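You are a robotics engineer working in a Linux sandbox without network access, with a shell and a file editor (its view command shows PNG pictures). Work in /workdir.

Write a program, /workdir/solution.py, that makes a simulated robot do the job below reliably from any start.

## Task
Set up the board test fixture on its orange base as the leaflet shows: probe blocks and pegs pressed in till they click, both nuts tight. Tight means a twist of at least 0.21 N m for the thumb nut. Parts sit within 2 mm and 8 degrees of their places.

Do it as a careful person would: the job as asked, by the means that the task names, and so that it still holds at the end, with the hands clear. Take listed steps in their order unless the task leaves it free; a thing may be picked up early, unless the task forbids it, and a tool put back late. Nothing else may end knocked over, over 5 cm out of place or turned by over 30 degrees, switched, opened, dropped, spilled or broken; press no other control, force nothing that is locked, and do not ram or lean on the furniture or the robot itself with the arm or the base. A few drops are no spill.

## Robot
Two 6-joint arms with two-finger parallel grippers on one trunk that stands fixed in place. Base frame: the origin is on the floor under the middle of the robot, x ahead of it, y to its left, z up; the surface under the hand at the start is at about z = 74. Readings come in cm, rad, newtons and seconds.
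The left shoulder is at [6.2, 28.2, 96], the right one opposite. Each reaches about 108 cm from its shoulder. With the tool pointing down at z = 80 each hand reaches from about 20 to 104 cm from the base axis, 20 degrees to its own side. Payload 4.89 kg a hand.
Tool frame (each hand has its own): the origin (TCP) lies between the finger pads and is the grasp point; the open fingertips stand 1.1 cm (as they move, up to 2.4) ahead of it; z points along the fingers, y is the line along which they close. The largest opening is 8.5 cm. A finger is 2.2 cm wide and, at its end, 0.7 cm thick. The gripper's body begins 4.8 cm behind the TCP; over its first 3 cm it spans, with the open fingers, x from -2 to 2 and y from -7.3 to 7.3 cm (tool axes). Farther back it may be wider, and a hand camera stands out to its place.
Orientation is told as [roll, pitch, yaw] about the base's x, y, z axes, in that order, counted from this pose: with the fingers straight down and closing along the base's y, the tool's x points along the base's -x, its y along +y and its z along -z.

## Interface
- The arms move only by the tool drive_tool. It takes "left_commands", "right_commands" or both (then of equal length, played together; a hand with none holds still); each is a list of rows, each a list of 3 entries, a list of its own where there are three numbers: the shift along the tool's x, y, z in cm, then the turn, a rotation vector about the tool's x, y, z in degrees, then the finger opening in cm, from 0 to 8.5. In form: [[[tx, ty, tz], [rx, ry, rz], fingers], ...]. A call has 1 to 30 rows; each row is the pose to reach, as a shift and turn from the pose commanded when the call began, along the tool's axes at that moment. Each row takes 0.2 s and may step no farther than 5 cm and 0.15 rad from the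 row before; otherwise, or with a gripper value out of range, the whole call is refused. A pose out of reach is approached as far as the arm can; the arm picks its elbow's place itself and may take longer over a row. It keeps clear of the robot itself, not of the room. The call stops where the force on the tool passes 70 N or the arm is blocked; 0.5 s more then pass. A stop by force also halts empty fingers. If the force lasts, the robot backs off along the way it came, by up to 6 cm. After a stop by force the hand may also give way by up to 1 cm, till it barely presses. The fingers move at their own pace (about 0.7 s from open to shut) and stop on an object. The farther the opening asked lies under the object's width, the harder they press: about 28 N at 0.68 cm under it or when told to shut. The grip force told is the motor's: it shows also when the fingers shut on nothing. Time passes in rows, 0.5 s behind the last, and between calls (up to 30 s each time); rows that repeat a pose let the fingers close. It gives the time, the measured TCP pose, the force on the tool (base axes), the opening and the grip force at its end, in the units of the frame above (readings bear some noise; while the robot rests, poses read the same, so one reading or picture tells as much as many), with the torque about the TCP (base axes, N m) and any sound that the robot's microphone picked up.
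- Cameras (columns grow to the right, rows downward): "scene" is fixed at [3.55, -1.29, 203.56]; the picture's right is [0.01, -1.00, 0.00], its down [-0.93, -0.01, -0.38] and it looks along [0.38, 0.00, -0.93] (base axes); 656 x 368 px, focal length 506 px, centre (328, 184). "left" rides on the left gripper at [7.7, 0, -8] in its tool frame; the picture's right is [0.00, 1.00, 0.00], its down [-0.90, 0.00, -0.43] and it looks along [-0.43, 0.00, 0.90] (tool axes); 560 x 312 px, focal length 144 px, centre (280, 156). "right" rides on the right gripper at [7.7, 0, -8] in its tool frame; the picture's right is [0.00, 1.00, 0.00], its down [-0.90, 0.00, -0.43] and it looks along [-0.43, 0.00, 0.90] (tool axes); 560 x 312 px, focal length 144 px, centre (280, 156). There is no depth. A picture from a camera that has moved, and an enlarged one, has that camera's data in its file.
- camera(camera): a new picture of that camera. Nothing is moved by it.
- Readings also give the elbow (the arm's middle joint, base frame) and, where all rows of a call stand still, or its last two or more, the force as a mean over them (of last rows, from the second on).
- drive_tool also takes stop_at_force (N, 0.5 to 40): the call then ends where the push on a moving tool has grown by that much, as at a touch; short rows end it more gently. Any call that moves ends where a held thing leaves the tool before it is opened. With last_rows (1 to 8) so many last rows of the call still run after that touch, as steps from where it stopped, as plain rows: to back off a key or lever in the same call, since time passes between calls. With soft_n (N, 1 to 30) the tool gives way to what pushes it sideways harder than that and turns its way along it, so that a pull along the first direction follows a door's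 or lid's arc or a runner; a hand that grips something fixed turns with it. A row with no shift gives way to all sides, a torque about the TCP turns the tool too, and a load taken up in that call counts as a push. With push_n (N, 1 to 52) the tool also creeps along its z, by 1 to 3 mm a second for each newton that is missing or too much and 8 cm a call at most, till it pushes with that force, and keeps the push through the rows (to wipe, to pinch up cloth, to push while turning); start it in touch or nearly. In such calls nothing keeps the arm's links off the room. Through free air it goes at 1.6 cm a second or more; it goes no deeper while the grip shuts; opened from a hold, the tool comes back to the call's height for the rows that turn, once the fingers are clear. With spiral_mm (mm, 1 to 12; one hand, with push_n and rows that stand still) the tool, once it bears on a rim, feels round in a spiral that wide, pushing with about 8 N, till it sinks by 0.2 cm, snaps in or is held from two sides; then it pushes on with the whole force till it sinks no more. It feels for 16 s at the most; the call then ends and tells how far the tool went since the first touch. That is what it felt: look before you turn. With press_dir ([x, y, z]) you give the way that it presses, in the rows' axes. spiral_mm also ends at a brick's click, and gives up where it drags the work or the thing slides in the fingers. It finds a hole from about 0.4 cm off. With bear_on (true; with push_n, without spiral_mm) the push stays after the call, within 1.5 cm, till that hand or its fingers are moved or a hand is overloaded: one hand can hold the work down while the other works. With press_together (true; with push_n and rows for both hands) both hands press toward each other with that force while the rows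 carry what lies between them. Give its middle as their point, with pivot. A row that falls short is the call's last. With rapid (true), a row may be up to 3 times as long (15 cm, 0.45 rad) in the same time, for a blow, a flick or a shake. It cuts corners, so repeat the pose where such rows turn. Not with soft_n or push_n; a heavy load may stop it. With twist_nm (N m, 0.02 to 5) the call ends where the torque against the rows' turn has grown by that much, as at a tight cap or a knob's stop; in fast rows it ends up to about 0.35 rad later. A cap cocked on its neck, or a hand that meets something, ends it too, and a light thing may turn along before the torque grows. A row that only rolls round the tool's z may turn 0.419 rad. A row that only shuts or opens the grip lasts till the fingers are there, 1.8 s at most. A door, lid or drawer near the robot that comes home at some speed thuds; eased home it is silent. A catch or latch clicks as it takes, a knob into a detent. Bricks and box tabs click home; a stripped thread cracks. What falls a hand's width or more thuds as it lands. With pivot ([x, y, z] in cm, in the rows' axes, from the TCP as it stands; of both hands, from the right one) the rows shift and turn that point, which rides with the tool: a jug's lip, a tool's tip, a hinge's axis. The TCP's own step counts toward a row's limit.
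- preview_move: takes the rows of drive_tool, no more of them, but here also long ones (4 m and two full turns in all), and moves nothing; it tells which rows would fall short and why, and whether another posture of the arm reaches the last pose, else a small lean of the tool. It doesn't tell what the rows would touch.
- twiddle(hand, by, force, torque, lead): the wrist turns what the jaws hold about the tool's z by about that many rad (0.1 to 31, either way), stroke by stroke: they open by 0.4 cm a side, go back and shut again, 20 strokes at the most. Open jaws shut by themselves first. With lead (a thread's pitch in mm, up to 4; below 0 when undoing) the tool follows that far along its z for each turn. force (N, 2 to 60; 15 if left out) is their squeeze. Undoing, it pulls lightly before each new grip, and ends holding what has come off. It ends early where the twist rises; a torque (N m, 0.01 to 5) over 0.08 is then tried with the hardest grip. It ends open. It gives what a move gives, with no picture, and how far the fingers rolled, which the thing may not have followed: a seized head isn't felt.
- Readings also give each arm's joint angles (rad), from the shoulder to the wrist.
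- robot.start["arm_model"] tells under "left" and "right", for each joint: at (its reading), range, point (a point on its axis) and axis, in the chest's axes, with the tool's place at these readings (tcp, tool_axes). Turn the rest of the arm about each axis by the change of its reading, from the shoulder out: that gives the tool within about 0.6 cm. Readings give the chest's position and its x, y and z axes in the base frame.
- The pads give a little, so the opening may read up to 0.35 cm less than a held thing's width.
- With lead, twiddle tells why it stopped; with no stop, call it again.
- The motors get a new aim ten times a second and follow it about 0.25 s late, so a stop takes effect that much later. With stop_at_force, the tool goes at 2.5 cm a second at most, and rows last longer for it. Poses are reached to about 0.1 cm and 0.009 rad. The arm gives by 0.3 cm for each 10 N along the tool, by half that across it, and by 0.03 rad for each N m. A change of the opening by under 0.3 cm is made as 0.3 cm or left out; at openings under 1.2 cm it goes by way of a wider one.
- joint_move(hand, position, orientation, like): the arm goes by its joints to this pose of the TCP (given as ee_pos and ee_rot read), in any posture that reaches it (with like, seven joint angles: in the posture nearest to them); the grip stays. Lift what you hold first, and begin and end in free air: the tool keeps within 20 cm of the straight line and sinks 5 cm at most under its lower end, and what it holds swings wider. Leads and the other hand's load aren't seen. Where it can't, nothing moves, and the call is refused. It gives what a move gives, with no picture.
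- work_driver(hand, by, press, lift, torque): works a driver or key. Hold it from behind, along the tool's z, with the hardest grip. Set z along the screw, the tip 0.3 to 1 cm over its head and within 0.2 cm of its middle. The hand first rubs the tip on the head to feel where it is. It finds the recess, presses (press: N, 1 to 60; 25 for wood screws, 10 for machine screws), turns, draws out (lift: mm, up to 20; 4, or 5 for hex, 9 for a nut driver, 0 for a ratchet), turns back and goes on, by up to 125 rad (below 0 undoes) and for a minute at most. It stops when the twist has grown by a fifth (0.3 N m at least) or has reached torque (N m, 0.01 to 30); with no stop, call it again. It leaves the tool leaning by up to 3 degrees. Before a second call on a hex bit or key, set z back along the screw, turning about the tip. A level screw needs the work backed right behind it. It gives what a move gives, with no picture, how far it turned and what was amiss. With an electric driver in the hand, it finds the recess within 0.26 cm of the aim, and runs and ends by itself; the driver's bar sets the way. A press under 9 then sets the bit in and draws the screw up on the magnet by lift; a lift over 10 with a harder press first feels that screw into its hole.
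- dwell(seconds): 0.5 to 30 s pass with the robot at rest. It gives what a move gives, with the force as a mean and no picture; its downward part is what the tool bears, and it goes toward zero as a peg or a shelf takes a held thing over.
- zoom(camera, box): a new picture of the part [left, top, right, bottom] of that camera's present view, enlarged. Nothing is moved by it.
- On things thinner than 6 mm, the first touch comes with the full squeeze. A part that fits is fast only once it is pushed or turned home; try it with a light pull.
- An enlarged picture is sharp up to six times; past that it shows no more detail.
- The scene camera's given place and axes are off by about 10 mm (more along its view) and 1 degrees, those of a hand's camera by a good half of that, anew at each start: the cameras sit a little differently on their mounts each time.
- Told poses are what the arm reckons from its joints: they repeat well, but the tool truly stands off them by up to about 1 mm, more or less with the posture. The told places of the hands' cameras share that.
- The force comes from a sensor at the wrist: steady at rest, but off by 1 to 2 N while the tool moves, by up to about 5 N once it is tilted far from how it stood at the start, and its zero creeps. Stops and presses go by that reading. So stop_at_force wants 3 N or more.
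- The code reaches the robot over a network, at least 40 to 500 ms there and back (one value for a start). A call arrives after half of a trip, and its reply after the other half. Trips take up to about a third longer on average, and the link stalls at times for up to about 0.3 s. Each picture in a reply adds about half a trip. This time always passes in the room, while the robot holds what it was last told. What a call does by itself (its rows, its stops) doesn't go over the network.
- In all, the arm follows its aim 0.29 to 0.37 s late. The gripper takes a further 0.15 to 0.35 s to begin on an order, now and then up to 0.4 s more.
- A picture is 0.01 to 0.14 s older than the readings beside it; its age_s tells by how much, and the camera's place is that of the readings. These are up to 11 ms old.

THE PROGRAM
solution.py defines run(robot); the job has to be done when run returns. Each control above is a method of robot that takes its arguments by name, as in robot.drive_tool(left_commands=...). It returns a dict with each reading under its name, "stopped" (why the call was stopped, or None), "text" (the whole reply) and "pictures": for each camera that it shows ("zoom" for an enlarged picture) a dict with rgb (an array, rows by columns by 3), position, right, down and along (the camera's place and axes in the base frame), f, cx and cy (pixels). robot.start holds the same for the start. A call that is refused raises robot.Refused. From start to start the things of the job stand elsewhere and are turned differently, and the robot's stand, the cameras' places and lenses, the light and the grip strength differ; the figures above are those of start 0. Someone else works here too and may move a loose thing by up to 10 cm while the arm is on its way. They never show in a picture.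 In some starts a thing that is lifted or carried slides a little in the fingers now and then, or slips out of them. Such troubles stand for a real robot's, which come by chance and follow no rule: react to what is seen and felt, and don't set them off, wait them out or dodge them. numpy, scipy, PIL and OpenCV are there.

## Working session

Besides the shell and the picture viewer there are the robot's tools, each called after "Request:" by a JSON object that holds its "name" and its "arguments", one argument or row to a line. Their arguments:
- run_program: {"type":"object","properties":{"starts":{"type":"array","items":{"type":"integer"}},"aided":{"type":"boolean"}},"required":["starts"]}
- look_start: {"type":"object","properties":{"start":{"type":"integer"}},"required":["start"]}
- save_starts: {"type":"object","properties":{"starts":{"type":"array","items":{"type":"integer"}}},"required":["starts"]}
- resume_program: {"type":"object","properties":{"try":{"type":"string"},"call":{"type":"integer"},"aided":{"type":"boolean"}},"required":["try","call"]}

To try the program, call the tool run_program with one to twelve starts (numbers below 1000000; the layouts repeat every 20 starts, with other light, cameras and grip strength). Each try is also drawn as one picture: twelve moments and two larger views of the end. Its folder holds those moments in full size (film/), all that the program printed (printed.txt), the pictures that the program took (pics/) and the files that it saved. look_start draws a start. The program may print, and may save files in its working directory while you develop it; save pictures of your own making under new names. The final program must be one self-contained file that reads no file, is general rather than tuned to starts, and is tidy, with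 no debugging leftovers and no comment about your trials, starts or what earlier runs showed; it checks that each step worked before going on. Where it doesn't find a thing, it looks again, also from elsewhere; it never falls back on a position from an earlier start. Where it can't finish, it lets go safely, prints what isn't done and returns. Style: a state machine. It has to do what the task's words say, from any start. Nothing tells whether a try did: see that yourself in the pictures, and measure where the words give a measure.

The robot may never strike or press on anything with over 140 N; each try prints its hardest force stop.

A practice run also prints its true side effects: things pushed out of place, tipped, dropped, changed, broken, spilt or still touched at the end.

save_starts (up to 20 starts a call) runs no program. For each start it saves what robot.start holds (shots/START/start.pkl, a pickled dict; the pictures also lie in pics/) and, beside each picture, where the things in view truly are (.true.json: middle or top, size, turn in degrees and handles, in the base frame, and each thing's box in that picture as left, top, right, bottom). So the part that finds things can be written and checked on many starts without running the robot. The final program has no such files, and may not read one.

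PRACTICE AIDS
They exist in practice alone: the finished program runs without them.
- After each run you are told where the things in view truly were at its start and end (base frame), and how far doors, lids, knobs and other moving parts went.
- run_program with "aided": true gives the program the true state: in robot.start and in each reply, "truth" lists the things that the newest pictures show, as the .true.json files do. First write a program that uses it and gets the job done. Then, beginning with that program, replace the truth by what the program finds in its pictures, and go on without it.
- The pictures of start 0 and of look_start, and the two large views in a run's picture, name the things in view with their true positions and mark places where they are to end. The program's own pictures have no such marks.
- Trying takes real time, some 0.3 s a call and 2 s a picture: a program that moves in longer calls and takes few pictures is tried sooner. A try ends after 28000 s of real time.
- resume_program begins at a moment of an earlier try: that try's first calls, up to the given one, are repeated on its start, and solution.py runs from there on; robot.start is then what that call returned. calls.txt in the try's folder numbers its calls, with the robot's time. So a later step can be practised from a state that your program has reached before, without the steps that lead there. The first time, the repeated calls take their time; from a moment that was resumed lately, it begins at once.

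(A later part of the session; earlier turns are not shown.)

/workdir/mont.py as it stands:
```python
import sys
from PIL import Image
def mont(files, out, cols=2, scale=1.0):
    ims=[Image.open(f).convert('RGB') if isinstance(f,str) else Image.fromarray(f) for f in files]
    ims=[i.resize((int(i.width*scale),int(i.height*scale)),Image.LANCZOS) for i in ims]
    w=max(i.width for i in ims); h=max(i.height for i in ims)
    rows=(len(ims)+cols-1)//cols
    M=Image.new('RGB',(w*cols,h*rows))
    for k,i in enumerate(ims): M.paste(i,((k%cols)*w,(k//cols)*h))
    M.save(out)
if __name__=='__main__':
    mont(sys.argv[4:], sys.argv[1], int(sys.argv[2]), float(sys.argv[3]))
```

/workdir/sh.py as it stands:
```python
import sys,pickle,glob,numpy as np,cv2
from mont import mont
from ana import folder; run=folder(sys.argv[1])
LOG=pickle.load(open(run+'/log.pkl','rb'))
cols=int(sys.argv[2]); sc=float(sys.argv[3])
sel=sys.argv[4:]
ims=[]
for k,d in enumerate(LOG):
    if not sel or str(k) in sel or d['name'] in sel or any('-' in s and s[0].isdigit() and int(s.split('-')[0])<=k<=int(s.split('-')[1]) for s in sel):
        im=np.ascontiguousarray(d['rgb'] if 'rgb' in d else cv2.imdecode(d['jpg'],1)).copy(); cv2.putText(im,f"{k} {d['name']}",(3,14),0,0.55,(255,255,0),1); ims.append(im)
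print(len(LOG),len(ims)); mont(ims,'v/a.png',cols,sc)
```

View /workdir/runs/020_start2/film.png

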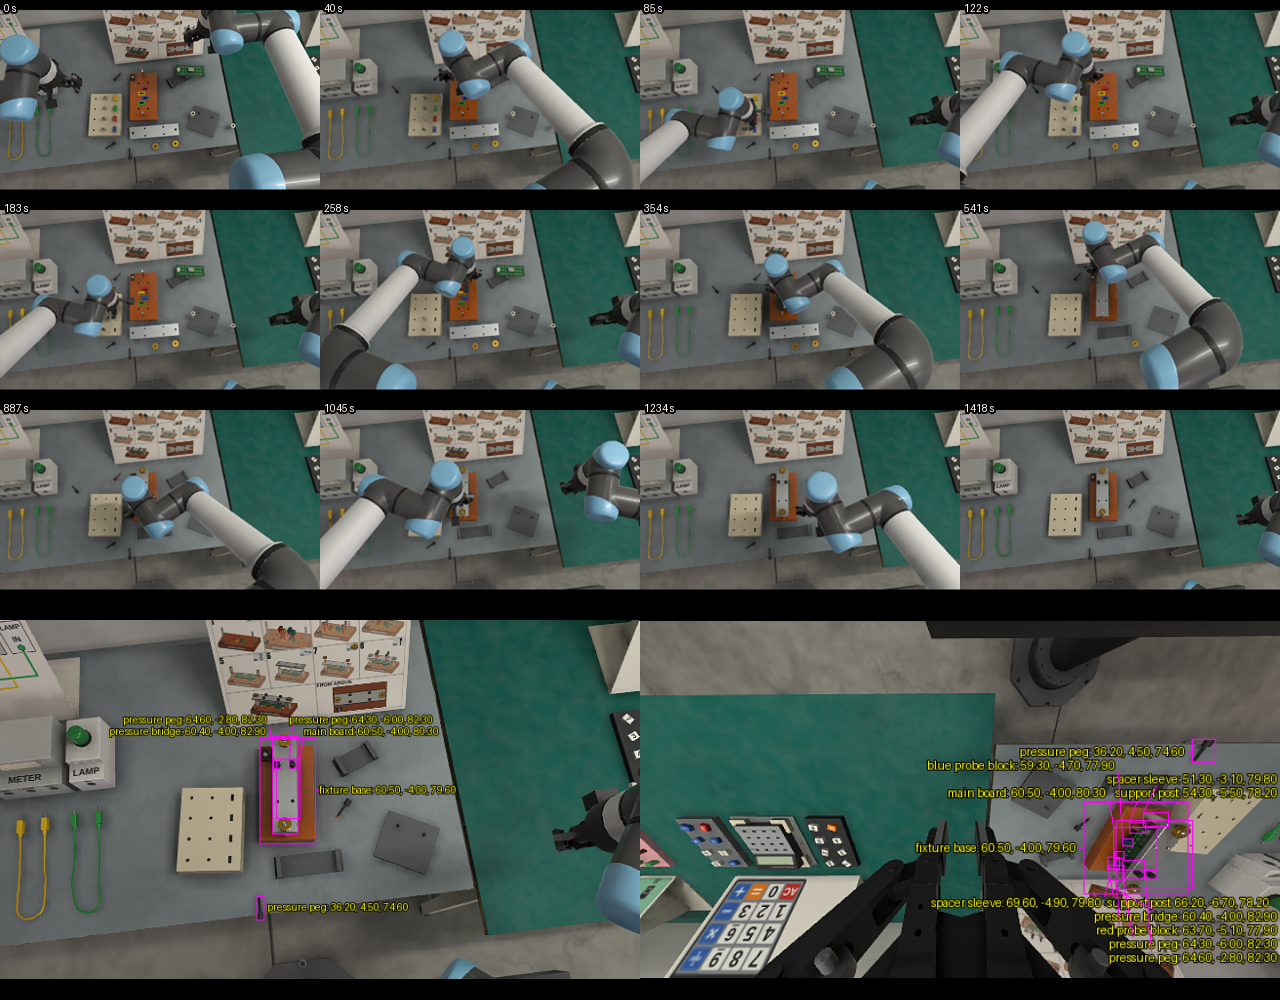

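```bash
cd /workdir && awk '/== choose \[peg 16\] t=12[5-9]/{f=1} f' runs/020_start2/log.txt | grep -v '^      #' | grep -v -E 'tray|plate|follow_base|take_stock' | cut -c1-150; python sh.py 20_2 4 0.7 105 144 183-186
```

```text
== choose [peg 16] t=1264 cpu=68 call=509
    plan: True left peg at [44.11  0.29 74.56] tilt 30 w 1.4 open 2.6 cost 1.37 final True [56.48 -1.99 84.8 ]
== locate [peg 16] t=1264 cpu=68 call=509
    refit: False peg [41.63  0.13 74.87] yaw 3.9 tilt 83.0 score 0.29
!! The peg is not where it was seen; looking again.
== survey [peg 16] t=1276 cpu=69 call=512
        peg [41.4  10.33 74.87] yaw 114.1 tilt 83.0 0.69
        peg [33.53  4.5  74.87] yaw 0.0 tilt 83.0 0.68
== choose [peg 16] t=1293 cpu=76 call=531
    plan: True right peg at [36.01  4.5  74.56] tilt 30 w 1.4 open 2.6 cost 0.43 final True [56.46 -2.01 84.8 ]
== locate [peg 16] t=1293 cpu=76 call=531
    refit: True peg [33.55  4.56 74.87] yaw -0.0 tilt 83.0 score 0.67
    plan: True right peg at [36.03  4.56 74.56] tilt 30 w 1.4 open 2.6 cost 0.37 final True [56.46 -2.01 84.8 ]
!! locate: the right arm fell short of its aim
== recover [peg 16] t=1308 cpu=77 call=535
== survey [peg 16] t=1312 cpu=77 call=538
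        peg [41.36 10.4  74.87] yaw 113.7 tilt 83.0 0.73
        peg [33.57  4.51 74.87] yaw 0.3 tilt 83.0 0.69
== choose [peg 16] t=1330 cpu=83 call=557
    plan: True right peg at [36.05  4.53 74.56] tilt 30 w 1.4 open 2.6 cost 0.46 final True [56.48 -2.03 84.8 ]
== locate [peg 16] t=1330 cpu=83 call=557
    refit: True peg [33.56  4.58 74.87] yaw -0.2 tilt 83.0 score 0.67
    plan: True right peg at [36.04  4.57 74.56] tilt 30 w 1.4 open 2.6 cost 0.37 final True [56.48 -2.03 84.8 ]
!! locate: the right arm fell short of its aim
== recover [peg 16] t=1346 cpu=84 call=561
== survey [peg 16] t=1350 cpu=84 call=564
        peg [41.39 10.33 74.87] yaw 113.7 tilt 83.0 0.71
        peg [ 66.53 -25.36  74.87] yaw 24.0 tilt 83.0 0.28
== choose [peg 16] t=1368 cpu=89 call=583
    plan: True right peg at [40.39 12.6  74.56] tilt 105 w 1.4 open 2.6 cost 0.48 final False [ 57.4  -17.98  74.87]
== locate [peg 16] t=1368 cpu=90 call=583
    refit: True peg [41.43 10.36 74.87] yaw 113.7 tilt 83.0 score 0.69
    plan: True right peg at [40.43 12.63 74.56] tilt 105 w 1.4 open 2.6 cost 0.28 final False [ 57.4  -17.98  74.87]
    refit: True peg [41.4  10.31 75.04] yaw 164.7 tilt 82.4 score 0.66
== pick [peg 16] t=1385 cpu=91 call=588
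== carry [peg 16] t=1393 cpu=91 call=593
== seat [peg 16] t=1397 cpu=91 call=594
== choose [peg 16] t=1405 cpu=91 call=600
    plan: True right peg at [ 55.65 -16.23  74.56] tilt 45 w 1.4 open 2.6 cost 0.32 final True [56.46 -2.02 84.8 ]
== locate [peg 16] t=1405 cpu=92 call=600
    refit: True peg [ 57.33 -17.86  74.48] yaw 170.6 tilt 82.5 score 0.71
    plan: False
== choose [peg 16] t=1407 cpu=92 call=602
    plan: True right peg at [ 68.79 -24.35  74.56] tilt 45 w 1.4 open 2.6 cost 1.55 final True [56.46 -2.02 84.8 ]
== locate [peg 16] t=1407 cpu=92 call=602
    refit: False peg [ 66.53 -25.36  74.87] yaw 24.0 tilt 83.0 score 0.28
!! The peg is not where it was seen; looking again.
== finish [peg 16] t=1412 cpu=92 call=604
END left 2 clock 1417.5
187 6
```

View /workdir/v/a.png

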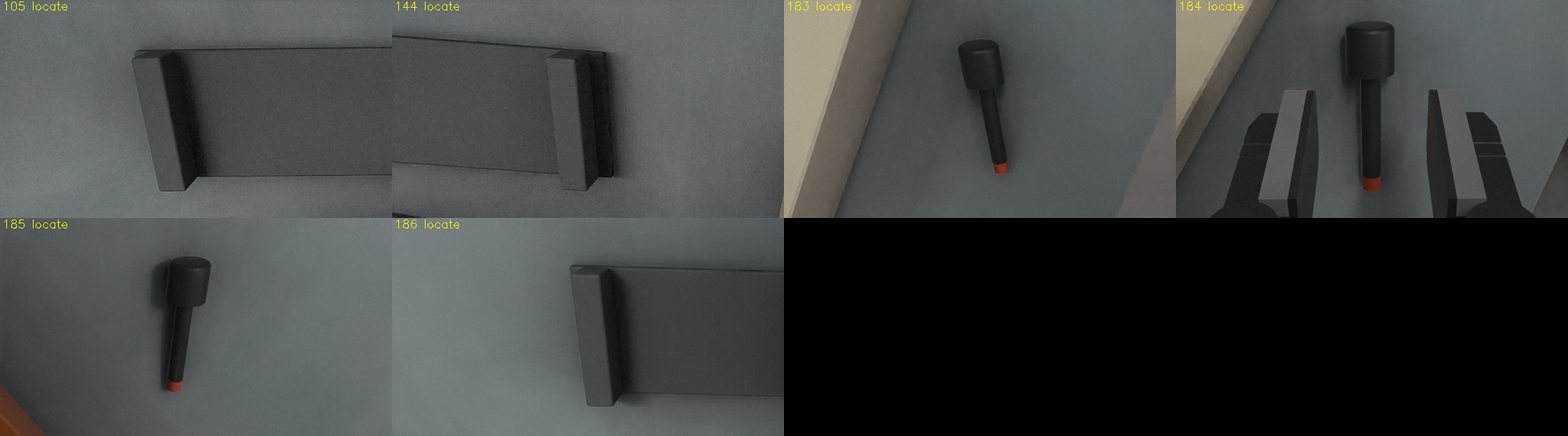

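```bash
cd /workdir && ls && wc -l src/*.py
```

```text
ana.py
build.py
cal004.pkl
data
data.py
dbg.py
dev.py
e1.py
e2.py
edit.py
explib.py
held.py
lib.py
meas.py
mont.py
pics
runs
sh.py
shots
show.py
solution.py
src
start0
summ.sh
t1.py
t10.py
t11.py
t12.py
t13.py
t14.py
t15.py
t16.py
t17.py
t18.py
t19.py
t2.py
t20.py
t21.py
t22.py
t23.py
t24.py
t25.py
t26.py
t27.py
t3.py
t30.py
t31.py
t4.py
t5.py
t6.py
t7.py
t8.py
t9.py
v
x1.py
x2.py
x3.py
x4.py
x5.py
x6.py
x7.py
x8.py
x9.py
  175 src/00_head.py
  198 src/10_parts.py
  212 src/20_vision.py
  225 src/30_find.py
  222 src/35_bench.py
  220 src/40_arm.py
  167 src/45_plan.py
  447 src/50_job.py
 1866 total
```

```bash
cd /workdir && cat src/00_head.py src/10_parts.py
```

```text
"""Sets up the board test fixture in the order of its leaflet.

Lengths are in cm, angles in rad, and poses are 4 x 4 matrices in the robot's base frame.
A part's own z points up when the part stands as it does in the finished fixture.
"""
import collections
import copy
import enum
import functools
import itertools
import math

import cv2
import numpy as np
from scipy import fft
from scipy.optimize import least_squares
from scipy.spatial.transform import Rotation

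# ---------------------------------------------------------------- geometry

UP = np.array([0.0, 0.0, 1.0])
FINGERS_DOWN = np.diag([-1.0, 1.0, -1.0])
PI = math.pi
rad = math.radians
norm = np.linalg.norm


def unit(v):
    v = np.asarray(v, float)
    return v / np.maximum(norm(v, axis=-1, keepdims=True), 1e-12)


def wrap(angle):
    return (angle + PI) % (2 * PI) - PI


def turn(vector):
    return cv2.Rodrigues(np.asarray(vector, float))[0]


def turn_vector(R):
    return Rotation.from_matrix(R).as_rotvec()


def turn_z(angle):
    c, s = math.cos(angle), math.sin(angle)
    return np.array([[c, -s, 0.0], [s, c, 0.0], [0.0, 0.0, 1.0]])


def turn_onto(a, b):
    """The shortest turn that takes direction a to direction b."""
    a, b = unit(a), unit(b)
    axis = np.cross(a, b)
    return turn(unit(axis) * math.atan2(norm(axis), a @ b))


def angle_between(a, b):
    return math.acos(float(np.clip(unit(a) @ unit(b), -1, 1)))


def pose(p=(0, 0, 0), R=None):
    T = np.eye(4)
    T[:3, 3] = p
    if R is not None:
        T[:3, :3] = R
    return T


def flat(x, y, z, yaw=0.0):
    return pose((x, y, z), turn_z(yaw))


def inverse(T):
    R = T[:3, :3].T
    return pose(-R @ T[:3, 3], R)


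def carry(T, points):
    return np.asarray(points, float) @ T[:3, :3].T + T[:3, 3]


def shifted(T, shift):
    return pose(T[:3, 3] + shift, T[:3, :3])


def yaw_of(T):
    return math.atan2(T[1, 0], T[0, 0])


def tilt_of(T):
    return angle_between(T[:3, 2], UP)


def heading(angle):
    return np.array([math.cos(angle), math.sin(angle), 0.0])


def gap(A, B):
    return float(norm(A[:3, 3] - B[:3, 3]))


def hand_turn(yaw, lean=(0.0, 0.0)):
    """Tool axes for fingers down, turned by yaw and then leant about a level rotation vector."""
    return turn((lean[0], lean[1], 0.0)) @ turn_z(yaw) @ FINGERS_DOWN


def yaw_and_lean(R):
    lean = turn_onto(-UP, R[:, 2])
    return yaw_of(lean.T @ R @ FINGERS_DOWN), turn_vector(lean)[:2]


class Solid:
    """A box, or a cylinder along its z, given by its middle and half sizes."""

    def __init__(self, T, half, is_round=False):
        self.T, self.half, self.is_round = T, np.array(half, float), is_round
        self.reach = float(norm(self.half))

    def moved(self, T):
        return Solid(T @ self.T, self.half, self.is_round)

    def corners(self):
        return carry(self.T, np.array(list(itertools.product((-1, 1), repeat=3))) * self.half)

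    def distance(self, points):
        q = (points - self.T[:3, 3]) @ self.T[:3, :3]
        if self.is_round:
            d = np.stack([np.hypot(q[..., 0], q[..., 1]) - self.half[0], np.abs(q[..., 2]) - self.half[2]], -1)
        else:
            d = np.abs(q) - self.half
        return norm(np.maximum(d, 0), axis=-1) + np.minimum(d.max(-1), 0)

    def hides(self, points, eye, shrink=0.03):
        """Which points lie behind this solid as seen from the eye."""
        R, half = self.T[:3, :3], self.half - shrink
        o = (eye - self.T[:3, 3]) @ R
        d = (points - eye) @ R
        d = np.where(np.abs(d) < 1e-9, 1e-9, d)
        a, b = (-half - o) / d, (half - o) / d
        enter, leave = np.minimum(a, b).max(1), np.maximum(a, b).min(1)
        if self.is_round:
            aa, bb = (d[:, :2] ** 2).sum(1), d[:, :2] @ o[:2]
            root = bb ** 2 - aa * (o[:2] @ o[:2] - half[0] ** 2)
            span = np.sqrt(np.maximum(root, 0))
            enter, leave = np.maximum(enter, (-bb - span) / aa), np.minimum(leave, (-bb + span) / aa)
        return (enter < leave) & (enter < 1) & (leave > 0)


def box(x, y, half_x, half_y, z0, z1):
    return Solid(pose((x, y, (z0 + z1) / 2)), (half_x, half_y, (z1 - z0) / 2))


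def rod(x, y, radius, z0, z1):
    return Solid(pose((x, y, (z0 + z1) / 2)), (radius, radius, (z1 - z0) / 2), True)


def moved(solids, T):
    return [s.moved(T) for s in solids]


def clearance(balls, solids, limit=5.0):
    """The least distance from balls (rows of x, y, z, radius) to solids, at most the limit."""
    centres, radii = balls[:, :3], balls[:, 3]
    low, high = (centres - radii[:, None]).min(0), (centres + radii[:, None]).max(0)
    least = limit
    for solid in solids:
        middle = solid.T[:3, 3]
        if norm(middle - np.clip(middle, low, high)) - solid.reach < least:
            least = min(least, float((solid.distance(centres) - radii).min()))
    return least


def carry_balls(T, balls):
    return np.c_[carry(T, balls[:, :3]), balls[:, 3]]


# ---------------------------------------------------------------- the parts' shapes

def ring(x, y, radius, z, count=20):
    a = np.arange(count) * 2 * PI / count
    return np.c_[x + radius * np.cos(a), y + radius * np.sin(a), 0 * a + z, -np.sin(a), np.cos(a), 0 * a]


def line(a, b, step=0.3):
    a, b = np.array(a, float), np.array(b, float)
    count = max(3, round(norm(b - a) / step))
    s = (np.arange(count)[:, None] + 1) / (count + 1)
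    return np.c_[a + s * (b - a), np.tile(unit(b - a), (count, 1))]


def frame(x, y, half_x, half_y, z, step=0.3):
    corners = [(x + i * half_x, y + j * half_y, z) for i, j in ((1, 1), (-1, 1), (-1, -1), (1, -1))]
    return np.vstack([line(corners[k - 1], corners[k], step) for k in range(4)])


class Shape:
    """Solids for clearance and hiding; edges (point and tangent) and round flanks for fitting."""

    def __init__(self, solids, edges, flanks=()):
        self.solids, self.edges, self.flanks = solids, np.vstack(edges), flanks
        self.corners = np.vstack([solid.corners() for solid in solids])
        self.middle = (self.corners.min(0) + self.corners.max(0)) / 2

    def outline(self, eye):
        """The edges that show to an eye given in the shape's own frame."""
        edges = [self.edges]
        away, bearing = math.hypot(eye[0], eye[1]), math.atan2(eye[1], eye[0])
        for radius, z0, z1 in self.flanks:
            if away > 2 * radius:
                for side in (-1, 1):
                    x, y, _ = radius * heading(bearing + side * math.acos(radius / away))
                    edges.append(line((x, y, z0), (x, y, z1), 0.2)[:, :] * [1, 1, 1, side, side, side])
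        edges = np.vstack(edges)
        for solid in self.solids:
            edges = edges[~solid.hides(edges[:, :3], eye)]
        return edges


def corners(x, y):
    return [(i * x, j * y) for i in (-1, 1) for j in (-1, 1)]


TABLE_Z = 74.0
BASE_HEIGHT, TRAY_HEIGHT, PLATE_HEIGHT, BRIDGE_REST = 3.2, 3.9, 0.8, 2.8
SLOTS = {"red": (-3.3, 0.8), "yellow": (-1.1, -0.8), "blue": (1.1, 0.8), "green": (3.3, -0.8)}
POST_HOLES = corners(6.0, 2.1)
STUDS = [(-9.2, 0.0), (9.2, 0.0)]
PEG_HOLES = corners(4.0, 1.6)
PADS = [((i - 3.5) * 1.36, j * 1.68) for i in range(8) for j in (-1, 0, 1) if j or abs(i - 3.5) > 1]
TRAY_ROWS = [(i - 1.5) * 4.6 for i in range(4)]
TRAY_PITCH = 4.5
STUD_TOP, POST_HEIGHT, SLEEVE_LENGTH, BRIDGE_THICK, BOARD_THICK, NUT_THICK = 8.0, 2.4, 5.2, 1.0, 0.2, 1.4

# Origins: the middle of the top face for the base, tray, plate, board, bridge, sleeve, nut and peg;
# the middle of the shoulder that they stand on for the block and post.
BASE = Shape([box(0, 0, 11, 6, -BASE_HEIGHT, 0), box(-8.6, -4.8, 1.5, 0.9, 0, 1.8)]
             + [rod(x, y, 0.4, 0, STUD_TOP) for x, y in STUDS],
             [frame(0, 0, 11, 6, 0, 0.8)] + [frame(x, y, 0.9, 1.5, 0, 0.45) for x, y in SLOTS.values()]
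             + [ring(x, y, 0.39, 0, 10) for x, y in POST_HOLES])
TRAY = Shape([box(0, 0, 9.25, 6.75, -TRAY_HEIGHT, 0)],
             [frame(0, 0, 9.25, 6.75, 0, 0.6)] + [ring(x, TRAY_PITCH, 0.36, 0, 10) for x in TRAY_ROWS])
PLATE = Shape([box(0, 0, 5.5, 6, -PLATE_HEIGHT, 0)] + [rod(2.6, y, 0.3, 0, 1.8) for y in (-3, 3)],
              [frame(0, 0, 5.5, 6, 0, 0.6)])
BLOCK = Shape([box(0, 0, 0.65, 1.2, 0, 1.8), box(0, 0, 0.22, 0.66, -0.9, 0), box(0, 0, 0.1, 0.9, 1.8, 2.4)],
              [frame(0, 0, 0.64, 1.19, 1.8, 0.15), frame(0, 0, 0.64, 1.19, 0, 0.3), frame(0, 0, 0.22, 0.65, -0.9)]
              + [line((x, y, 0), (x, y, 1.8), 0.25) for x, y in corners(0.64, 1.19)]
              + [line((x, y, -0.9), (x, y, 0)) for x, y in corners(0.22, 0.65)])
POST = Shape([rod(0, 0, 0.65, 0, POST_HEIGHT), rod(0, 0, 0.3, -1.1, 0), rod(0, 0, 0.2, POST_HEIGHT, 3.3)],
             [ring(0, 0, 0.63, POST_HEIGHT, 32), ring(0, 0, 0.64, 0, 16)],
             [(0.65, 0, POST_HEIGHT), (0.3, -1.0, 0), (0.2, POST_HEIGHT, 3.0)])
BOARD = Shape([box(0, 0, 6.8, 2.8, -BOARD_THICK, 0), box(0, 0, 1.3, 0.9, 0, 1.3), box(5.9, 0, 0.6, 0.9, 0, 0.7)],
              [frame(0, 0, 6.8, 2.8, 0, 0.6)] + [ring(x, y, 0.28, 0, 8) for x, y in PADS]
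              + [ring(x, y, 0.26, 0, 8) for x, y in POST_HOLES])
SLEEVE = Shape([rod(0, 0, 0.9, -SLEEVE_LENGTH, 0)],
               [ring(0, 0, 0.9, z, 28) for z in (0, -SLEEVE_LENGTH)]
               + [ring(0, 0, 0.44, z, 16) for z in (0, -SLEEVE_LENGTH)], [(0.9, -SLEEVE_LENGTH, 0)])
BRIDGE = Shape([box(0, 0, 10.6, 2.6, -BRIDGE_THICK, 0)],
               [frame(0, 0, 10.6, 2.58, 0, 0.6)] + [ring(x, y, 0.47, 0, 16) for x, y in STUDS]
               + [ring(x, y, 0.34, 0, 12) for x, y in PEG_HOLES])
NUT = Shape([rod(0, 0, 1.4, -NUT_THICK, 0)], [ring(0, 0, 1.39, 0, 40), ring(0, 0, 0.45, 0, 20)],
            [(1.39, -NUT_THICK, 0)])
PEG = Shape([rod(0, 0, 0.7, -1.4, 0), rod(0, 0, 0.28, -5.0, -1.4)],
            [ring(0, 0, 0.68, 0, 20), ring(0, 0, 0.68, -1.4, 20), ring(0, 0, 0.26, -5.0, 12),
             ring(0, 0, 0.27, -4.65, 12)], [(0.7, -1.4, 0), (0.28, -4.6, -1.4)])


def lying(height, tilt=90):
    return pose((0, 0, height), turn((0, -rad(tilt), 0)))


def raised(height):
    return pose((0, 0, height))


def angles(span, step):
    return np.radians(np.arange(0, span, step))


class Kind:
    """A sort of thing: its shape, the ways it rests, its colours, and where the fingers take it.

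    rests: a pose over the ground with the yaws worth trying, the usual one first.
    marks: a colour with points inside the thing that show it.
    grips: turns about its z, each with the width between the fingers and the half depth across them.
    grip_z: the TCP's height for a grip from above; waist: the height gripped when it lies.
    twins: poses in which it looks and works the same.
    pinches: further grips for tight places when it lies: height, turn from across it, width, depth past its axis.
    """

    def __init__(self, name, shape, rests, marks, grips=(), grip_z=0.0, waist=None, twins=(), pinches=()):
        self.name, self.shape, self.rests, self.grips, self.pinches = name, shape, rests, grips, pinches
        self.marks = [(colour, np.array(points, float)) for colour, points in marks]
        self.grip_z, self.waist, self.twins = grip_z, waist, [np.eye(4), *twins]
        self.is_round = shape.solids[0].is_round


def all_round(width):
    return [(yaw, width, width / 2) for yaw in angles(360, 15)]


def end_for_end(length):
    return pose((0, 0, -length), turn((PI, 0, 0)))


HALF_TURN = pose(R=turn_z(PI))
BASE_KIND = Kind("base", BASE, [(raised(BASE_HEIGHT), angles(360, 3))],
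                 [("orange", [(x, y, 0) for x in (-4, 0, 4, 8.6) for y in (-4.8, 4.8)]),
                  ("dark", [(-9.6, -4.8, 1), (-7.6, -4.8, 1)])])
TRAY_KIND = Kind("tray", TRAY, [(raised(TRAY_HEIGHT), angles(360, 3))],
                 [("cream", [(x, y, 0) for x in (-4.6, 0, 4.6) for y in (2.3, 5.8)])])
PLATE_KIND = Kind("plate", PLATE, [(raised(PLATE_HEIGHT), angles(360, 3))],
                  [("slate", [(x, y, 0) for x, y in corners(4, 4.5)]), ("dark", [(2.6, -3, 0.8), (2.6, 3, 0.8)])])
BLOCK_KINDS = {colour: Kind(colour + " block", BLOCK,
                            [(raised(0), angles(180, 10)), (lying(0.65), angles(360, 10)),
                             (lying(1.2) @ pose(R=turn_z(PI / 2)), angles(360, 10))],
                            [(colour, [(0, y, z) for y in (-0.6, 0.6) for z in (0.5, 1.3)] + [(0, 0, -0.5)])],
                            [(k * PI / 2, *((1.3, 1.2) if k % 2 else (2.4, 0.65))) for k in range(4)], 2.75, 1.25,
                            [HALF_TURN])
               for colour in SLOTS}
POST_KIND = Kind("post", POST, [(raised(0), [0]), (lying(0.65), angles(360, 7.5))],
                 [("not dark", [(0, 0, 0.1), (0, 0, 1.2)])], all_round(1.3), 3.2, 1.7,
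                 pinches=[(1.1, PI / 2, 4.4, 0.5)])
BOARD_KIND = Kind("board", BOARD, [(raised(BOARD_THICK), angles(180, 3)), (raised(2.0), angles(180, 3))],
                  [("green", [(-5.9, 0, 0), (-3.4, 0.8, 0), (2.7, -0.8, 0)]), ("white", [(5.9, 0, 0.6)])],
                  [(0, 1.8, 0), (PI, 1.8, 0)], 2.75)
SLEEVE_KIND = Kind("sleeve", SLEEVE, [(raised(SLEEVE_LENGTH), [0]), (lying(0.9), angles(180, 7.5))],
                   [("cream", [(0, 0, -2), (0, 0, -3), (0, 0, -4)])], all_round(1.8), -0.3, -1.1,
                   [end_for_end(SLEEVE_LENGTH)], [(-2.6, PI / 2, 5.2, 0.75), (-2.6, 0, 1.8, 0.75)])
BRIDGE_KIND = Kind("bridge", BRIDGE, [(raised(BRIDGE_REST), angles(180, 2)), (raised(BRIDGE_THICK), angles(180, 2))],
                   [("white", [(x, 0, 0) for x in (-6.5, -2, 2, 6.5)])], [(0, 5.2, 0), (PI, 5.2, 0)], 1.15,
                   twins=[HALF_TURN])
NUT_KIND = Kind("nut", NUT, [(raised(NUT_THICK), [0]), (lying(1.4), angles(180, 10))],
                [("yellow", [(x, y, -0.3) for x, y in corners(0.65, 0.65)])], all_round(2.8), 1.2, -0.7,
                [end_for_end(NUT_THICK)])
PEG_KIND = Kind("peg", PEG, [(lying(0.866, 83), angles(360, 7.5))],
                [("dark", [(0, 0, -0.4), (0, 0, -1.0)]), ("dark", [(0, 0, -2.2), (0, 0, -3.4)]), ("reddish", [(0, 0, -4.8)])],
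                all_round(1.4), 1.25, -0.7,
                pinches=[(-2.5, PI / 2, 5.0, 0.14), (-3.1, 0, 0.56, 0.19)])


def fingertip(width):
    """How far the fingertips stand ahead of the TCP at this opening."""
    return math.sqrt(32.66 - (width / 2 - 0.55) ** 2) - 3.29


def hand_solids(width):
    """The fingers and palm in the tool frame, for telling what they hide."""
    tip, y = fingertip(width), width / 2
    solids = [box(0, 0, 2.2, 7.4, -12, -4.7)]
    for side in (-1, 1):
        solids += [box(0, side * (y + 0.35), 1.2, 0.42, tip - 3.8, tip + 0.08),
                   box(0, side * (y + 1.0), 1.2, 0.45, tip - 3.8, tip - 0.55),
                   box(0, side * (y + 2.0), 2.0, 2.1, -5.0, tip - 3.5)]
    return solids


@functools.lru_cache(None)
def hand_balls(width):
    """The whole hand with its camera as balls in the tool frame, for clearance."""
    tip, y = fingertip(width), width / 2
    half = [(x, y + dy, tip, 0.0) for x in (-1.1, -0.55, 0, 0.55, 1.1) for dy in (0, 0.65)]
    half += [(x, y + 0.33, tip - dz, 0.35) for x in (-0.8, 0, 0.8) for dz in (0.35, 0.9, 1.5, 2.1, 2.8, 3.5)]
    half += [(x, y + 0.95, tip - dz, 0.42) for x in (-0.7, 0, 0.7) for dz in (1.1, 1.7, 2.3, 2.9, 3.5)]
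    for s in np.linspace(0, 1, 5):
        half += [(x, (y + 2.1) * (1 - s) + 5.9 * s, (tip - 5.0) * (1 - s) + (tip - 9.6) * s, 1.05)
                 for x in (-0.6, 0.6)]
        half += [(x, (y + 0.75) * (1 - s) + 1.4 * s, (tip - 4.5) * (1 - s) - 7.5 * s, 0.85) for x in (-1.2, 0, 1.2)]
    half += [(0, 1.2, -6.9, 2.2), (0, 3.0, -9.0, 2.0), (-4.0, 0.7, -9.2, 1.8), (-4.0, 0.7, -11.0, 1.8)]
    half += [(x, 0.7, z, 1.15) for x, z in ((8.3, -9.1), (7.4, -9.7), (8.9, -10.5), (7.9, -11.0))]
    half = np.array(half)
    body = [(0, 0, z, 4.0) for z in (-11.5, -14.5, -17.5, -21.0)] + [(5.5, 0, -11.0, 1.2)]
    return np.vstack([half, half * [1, -1, 1, 1], body])
```

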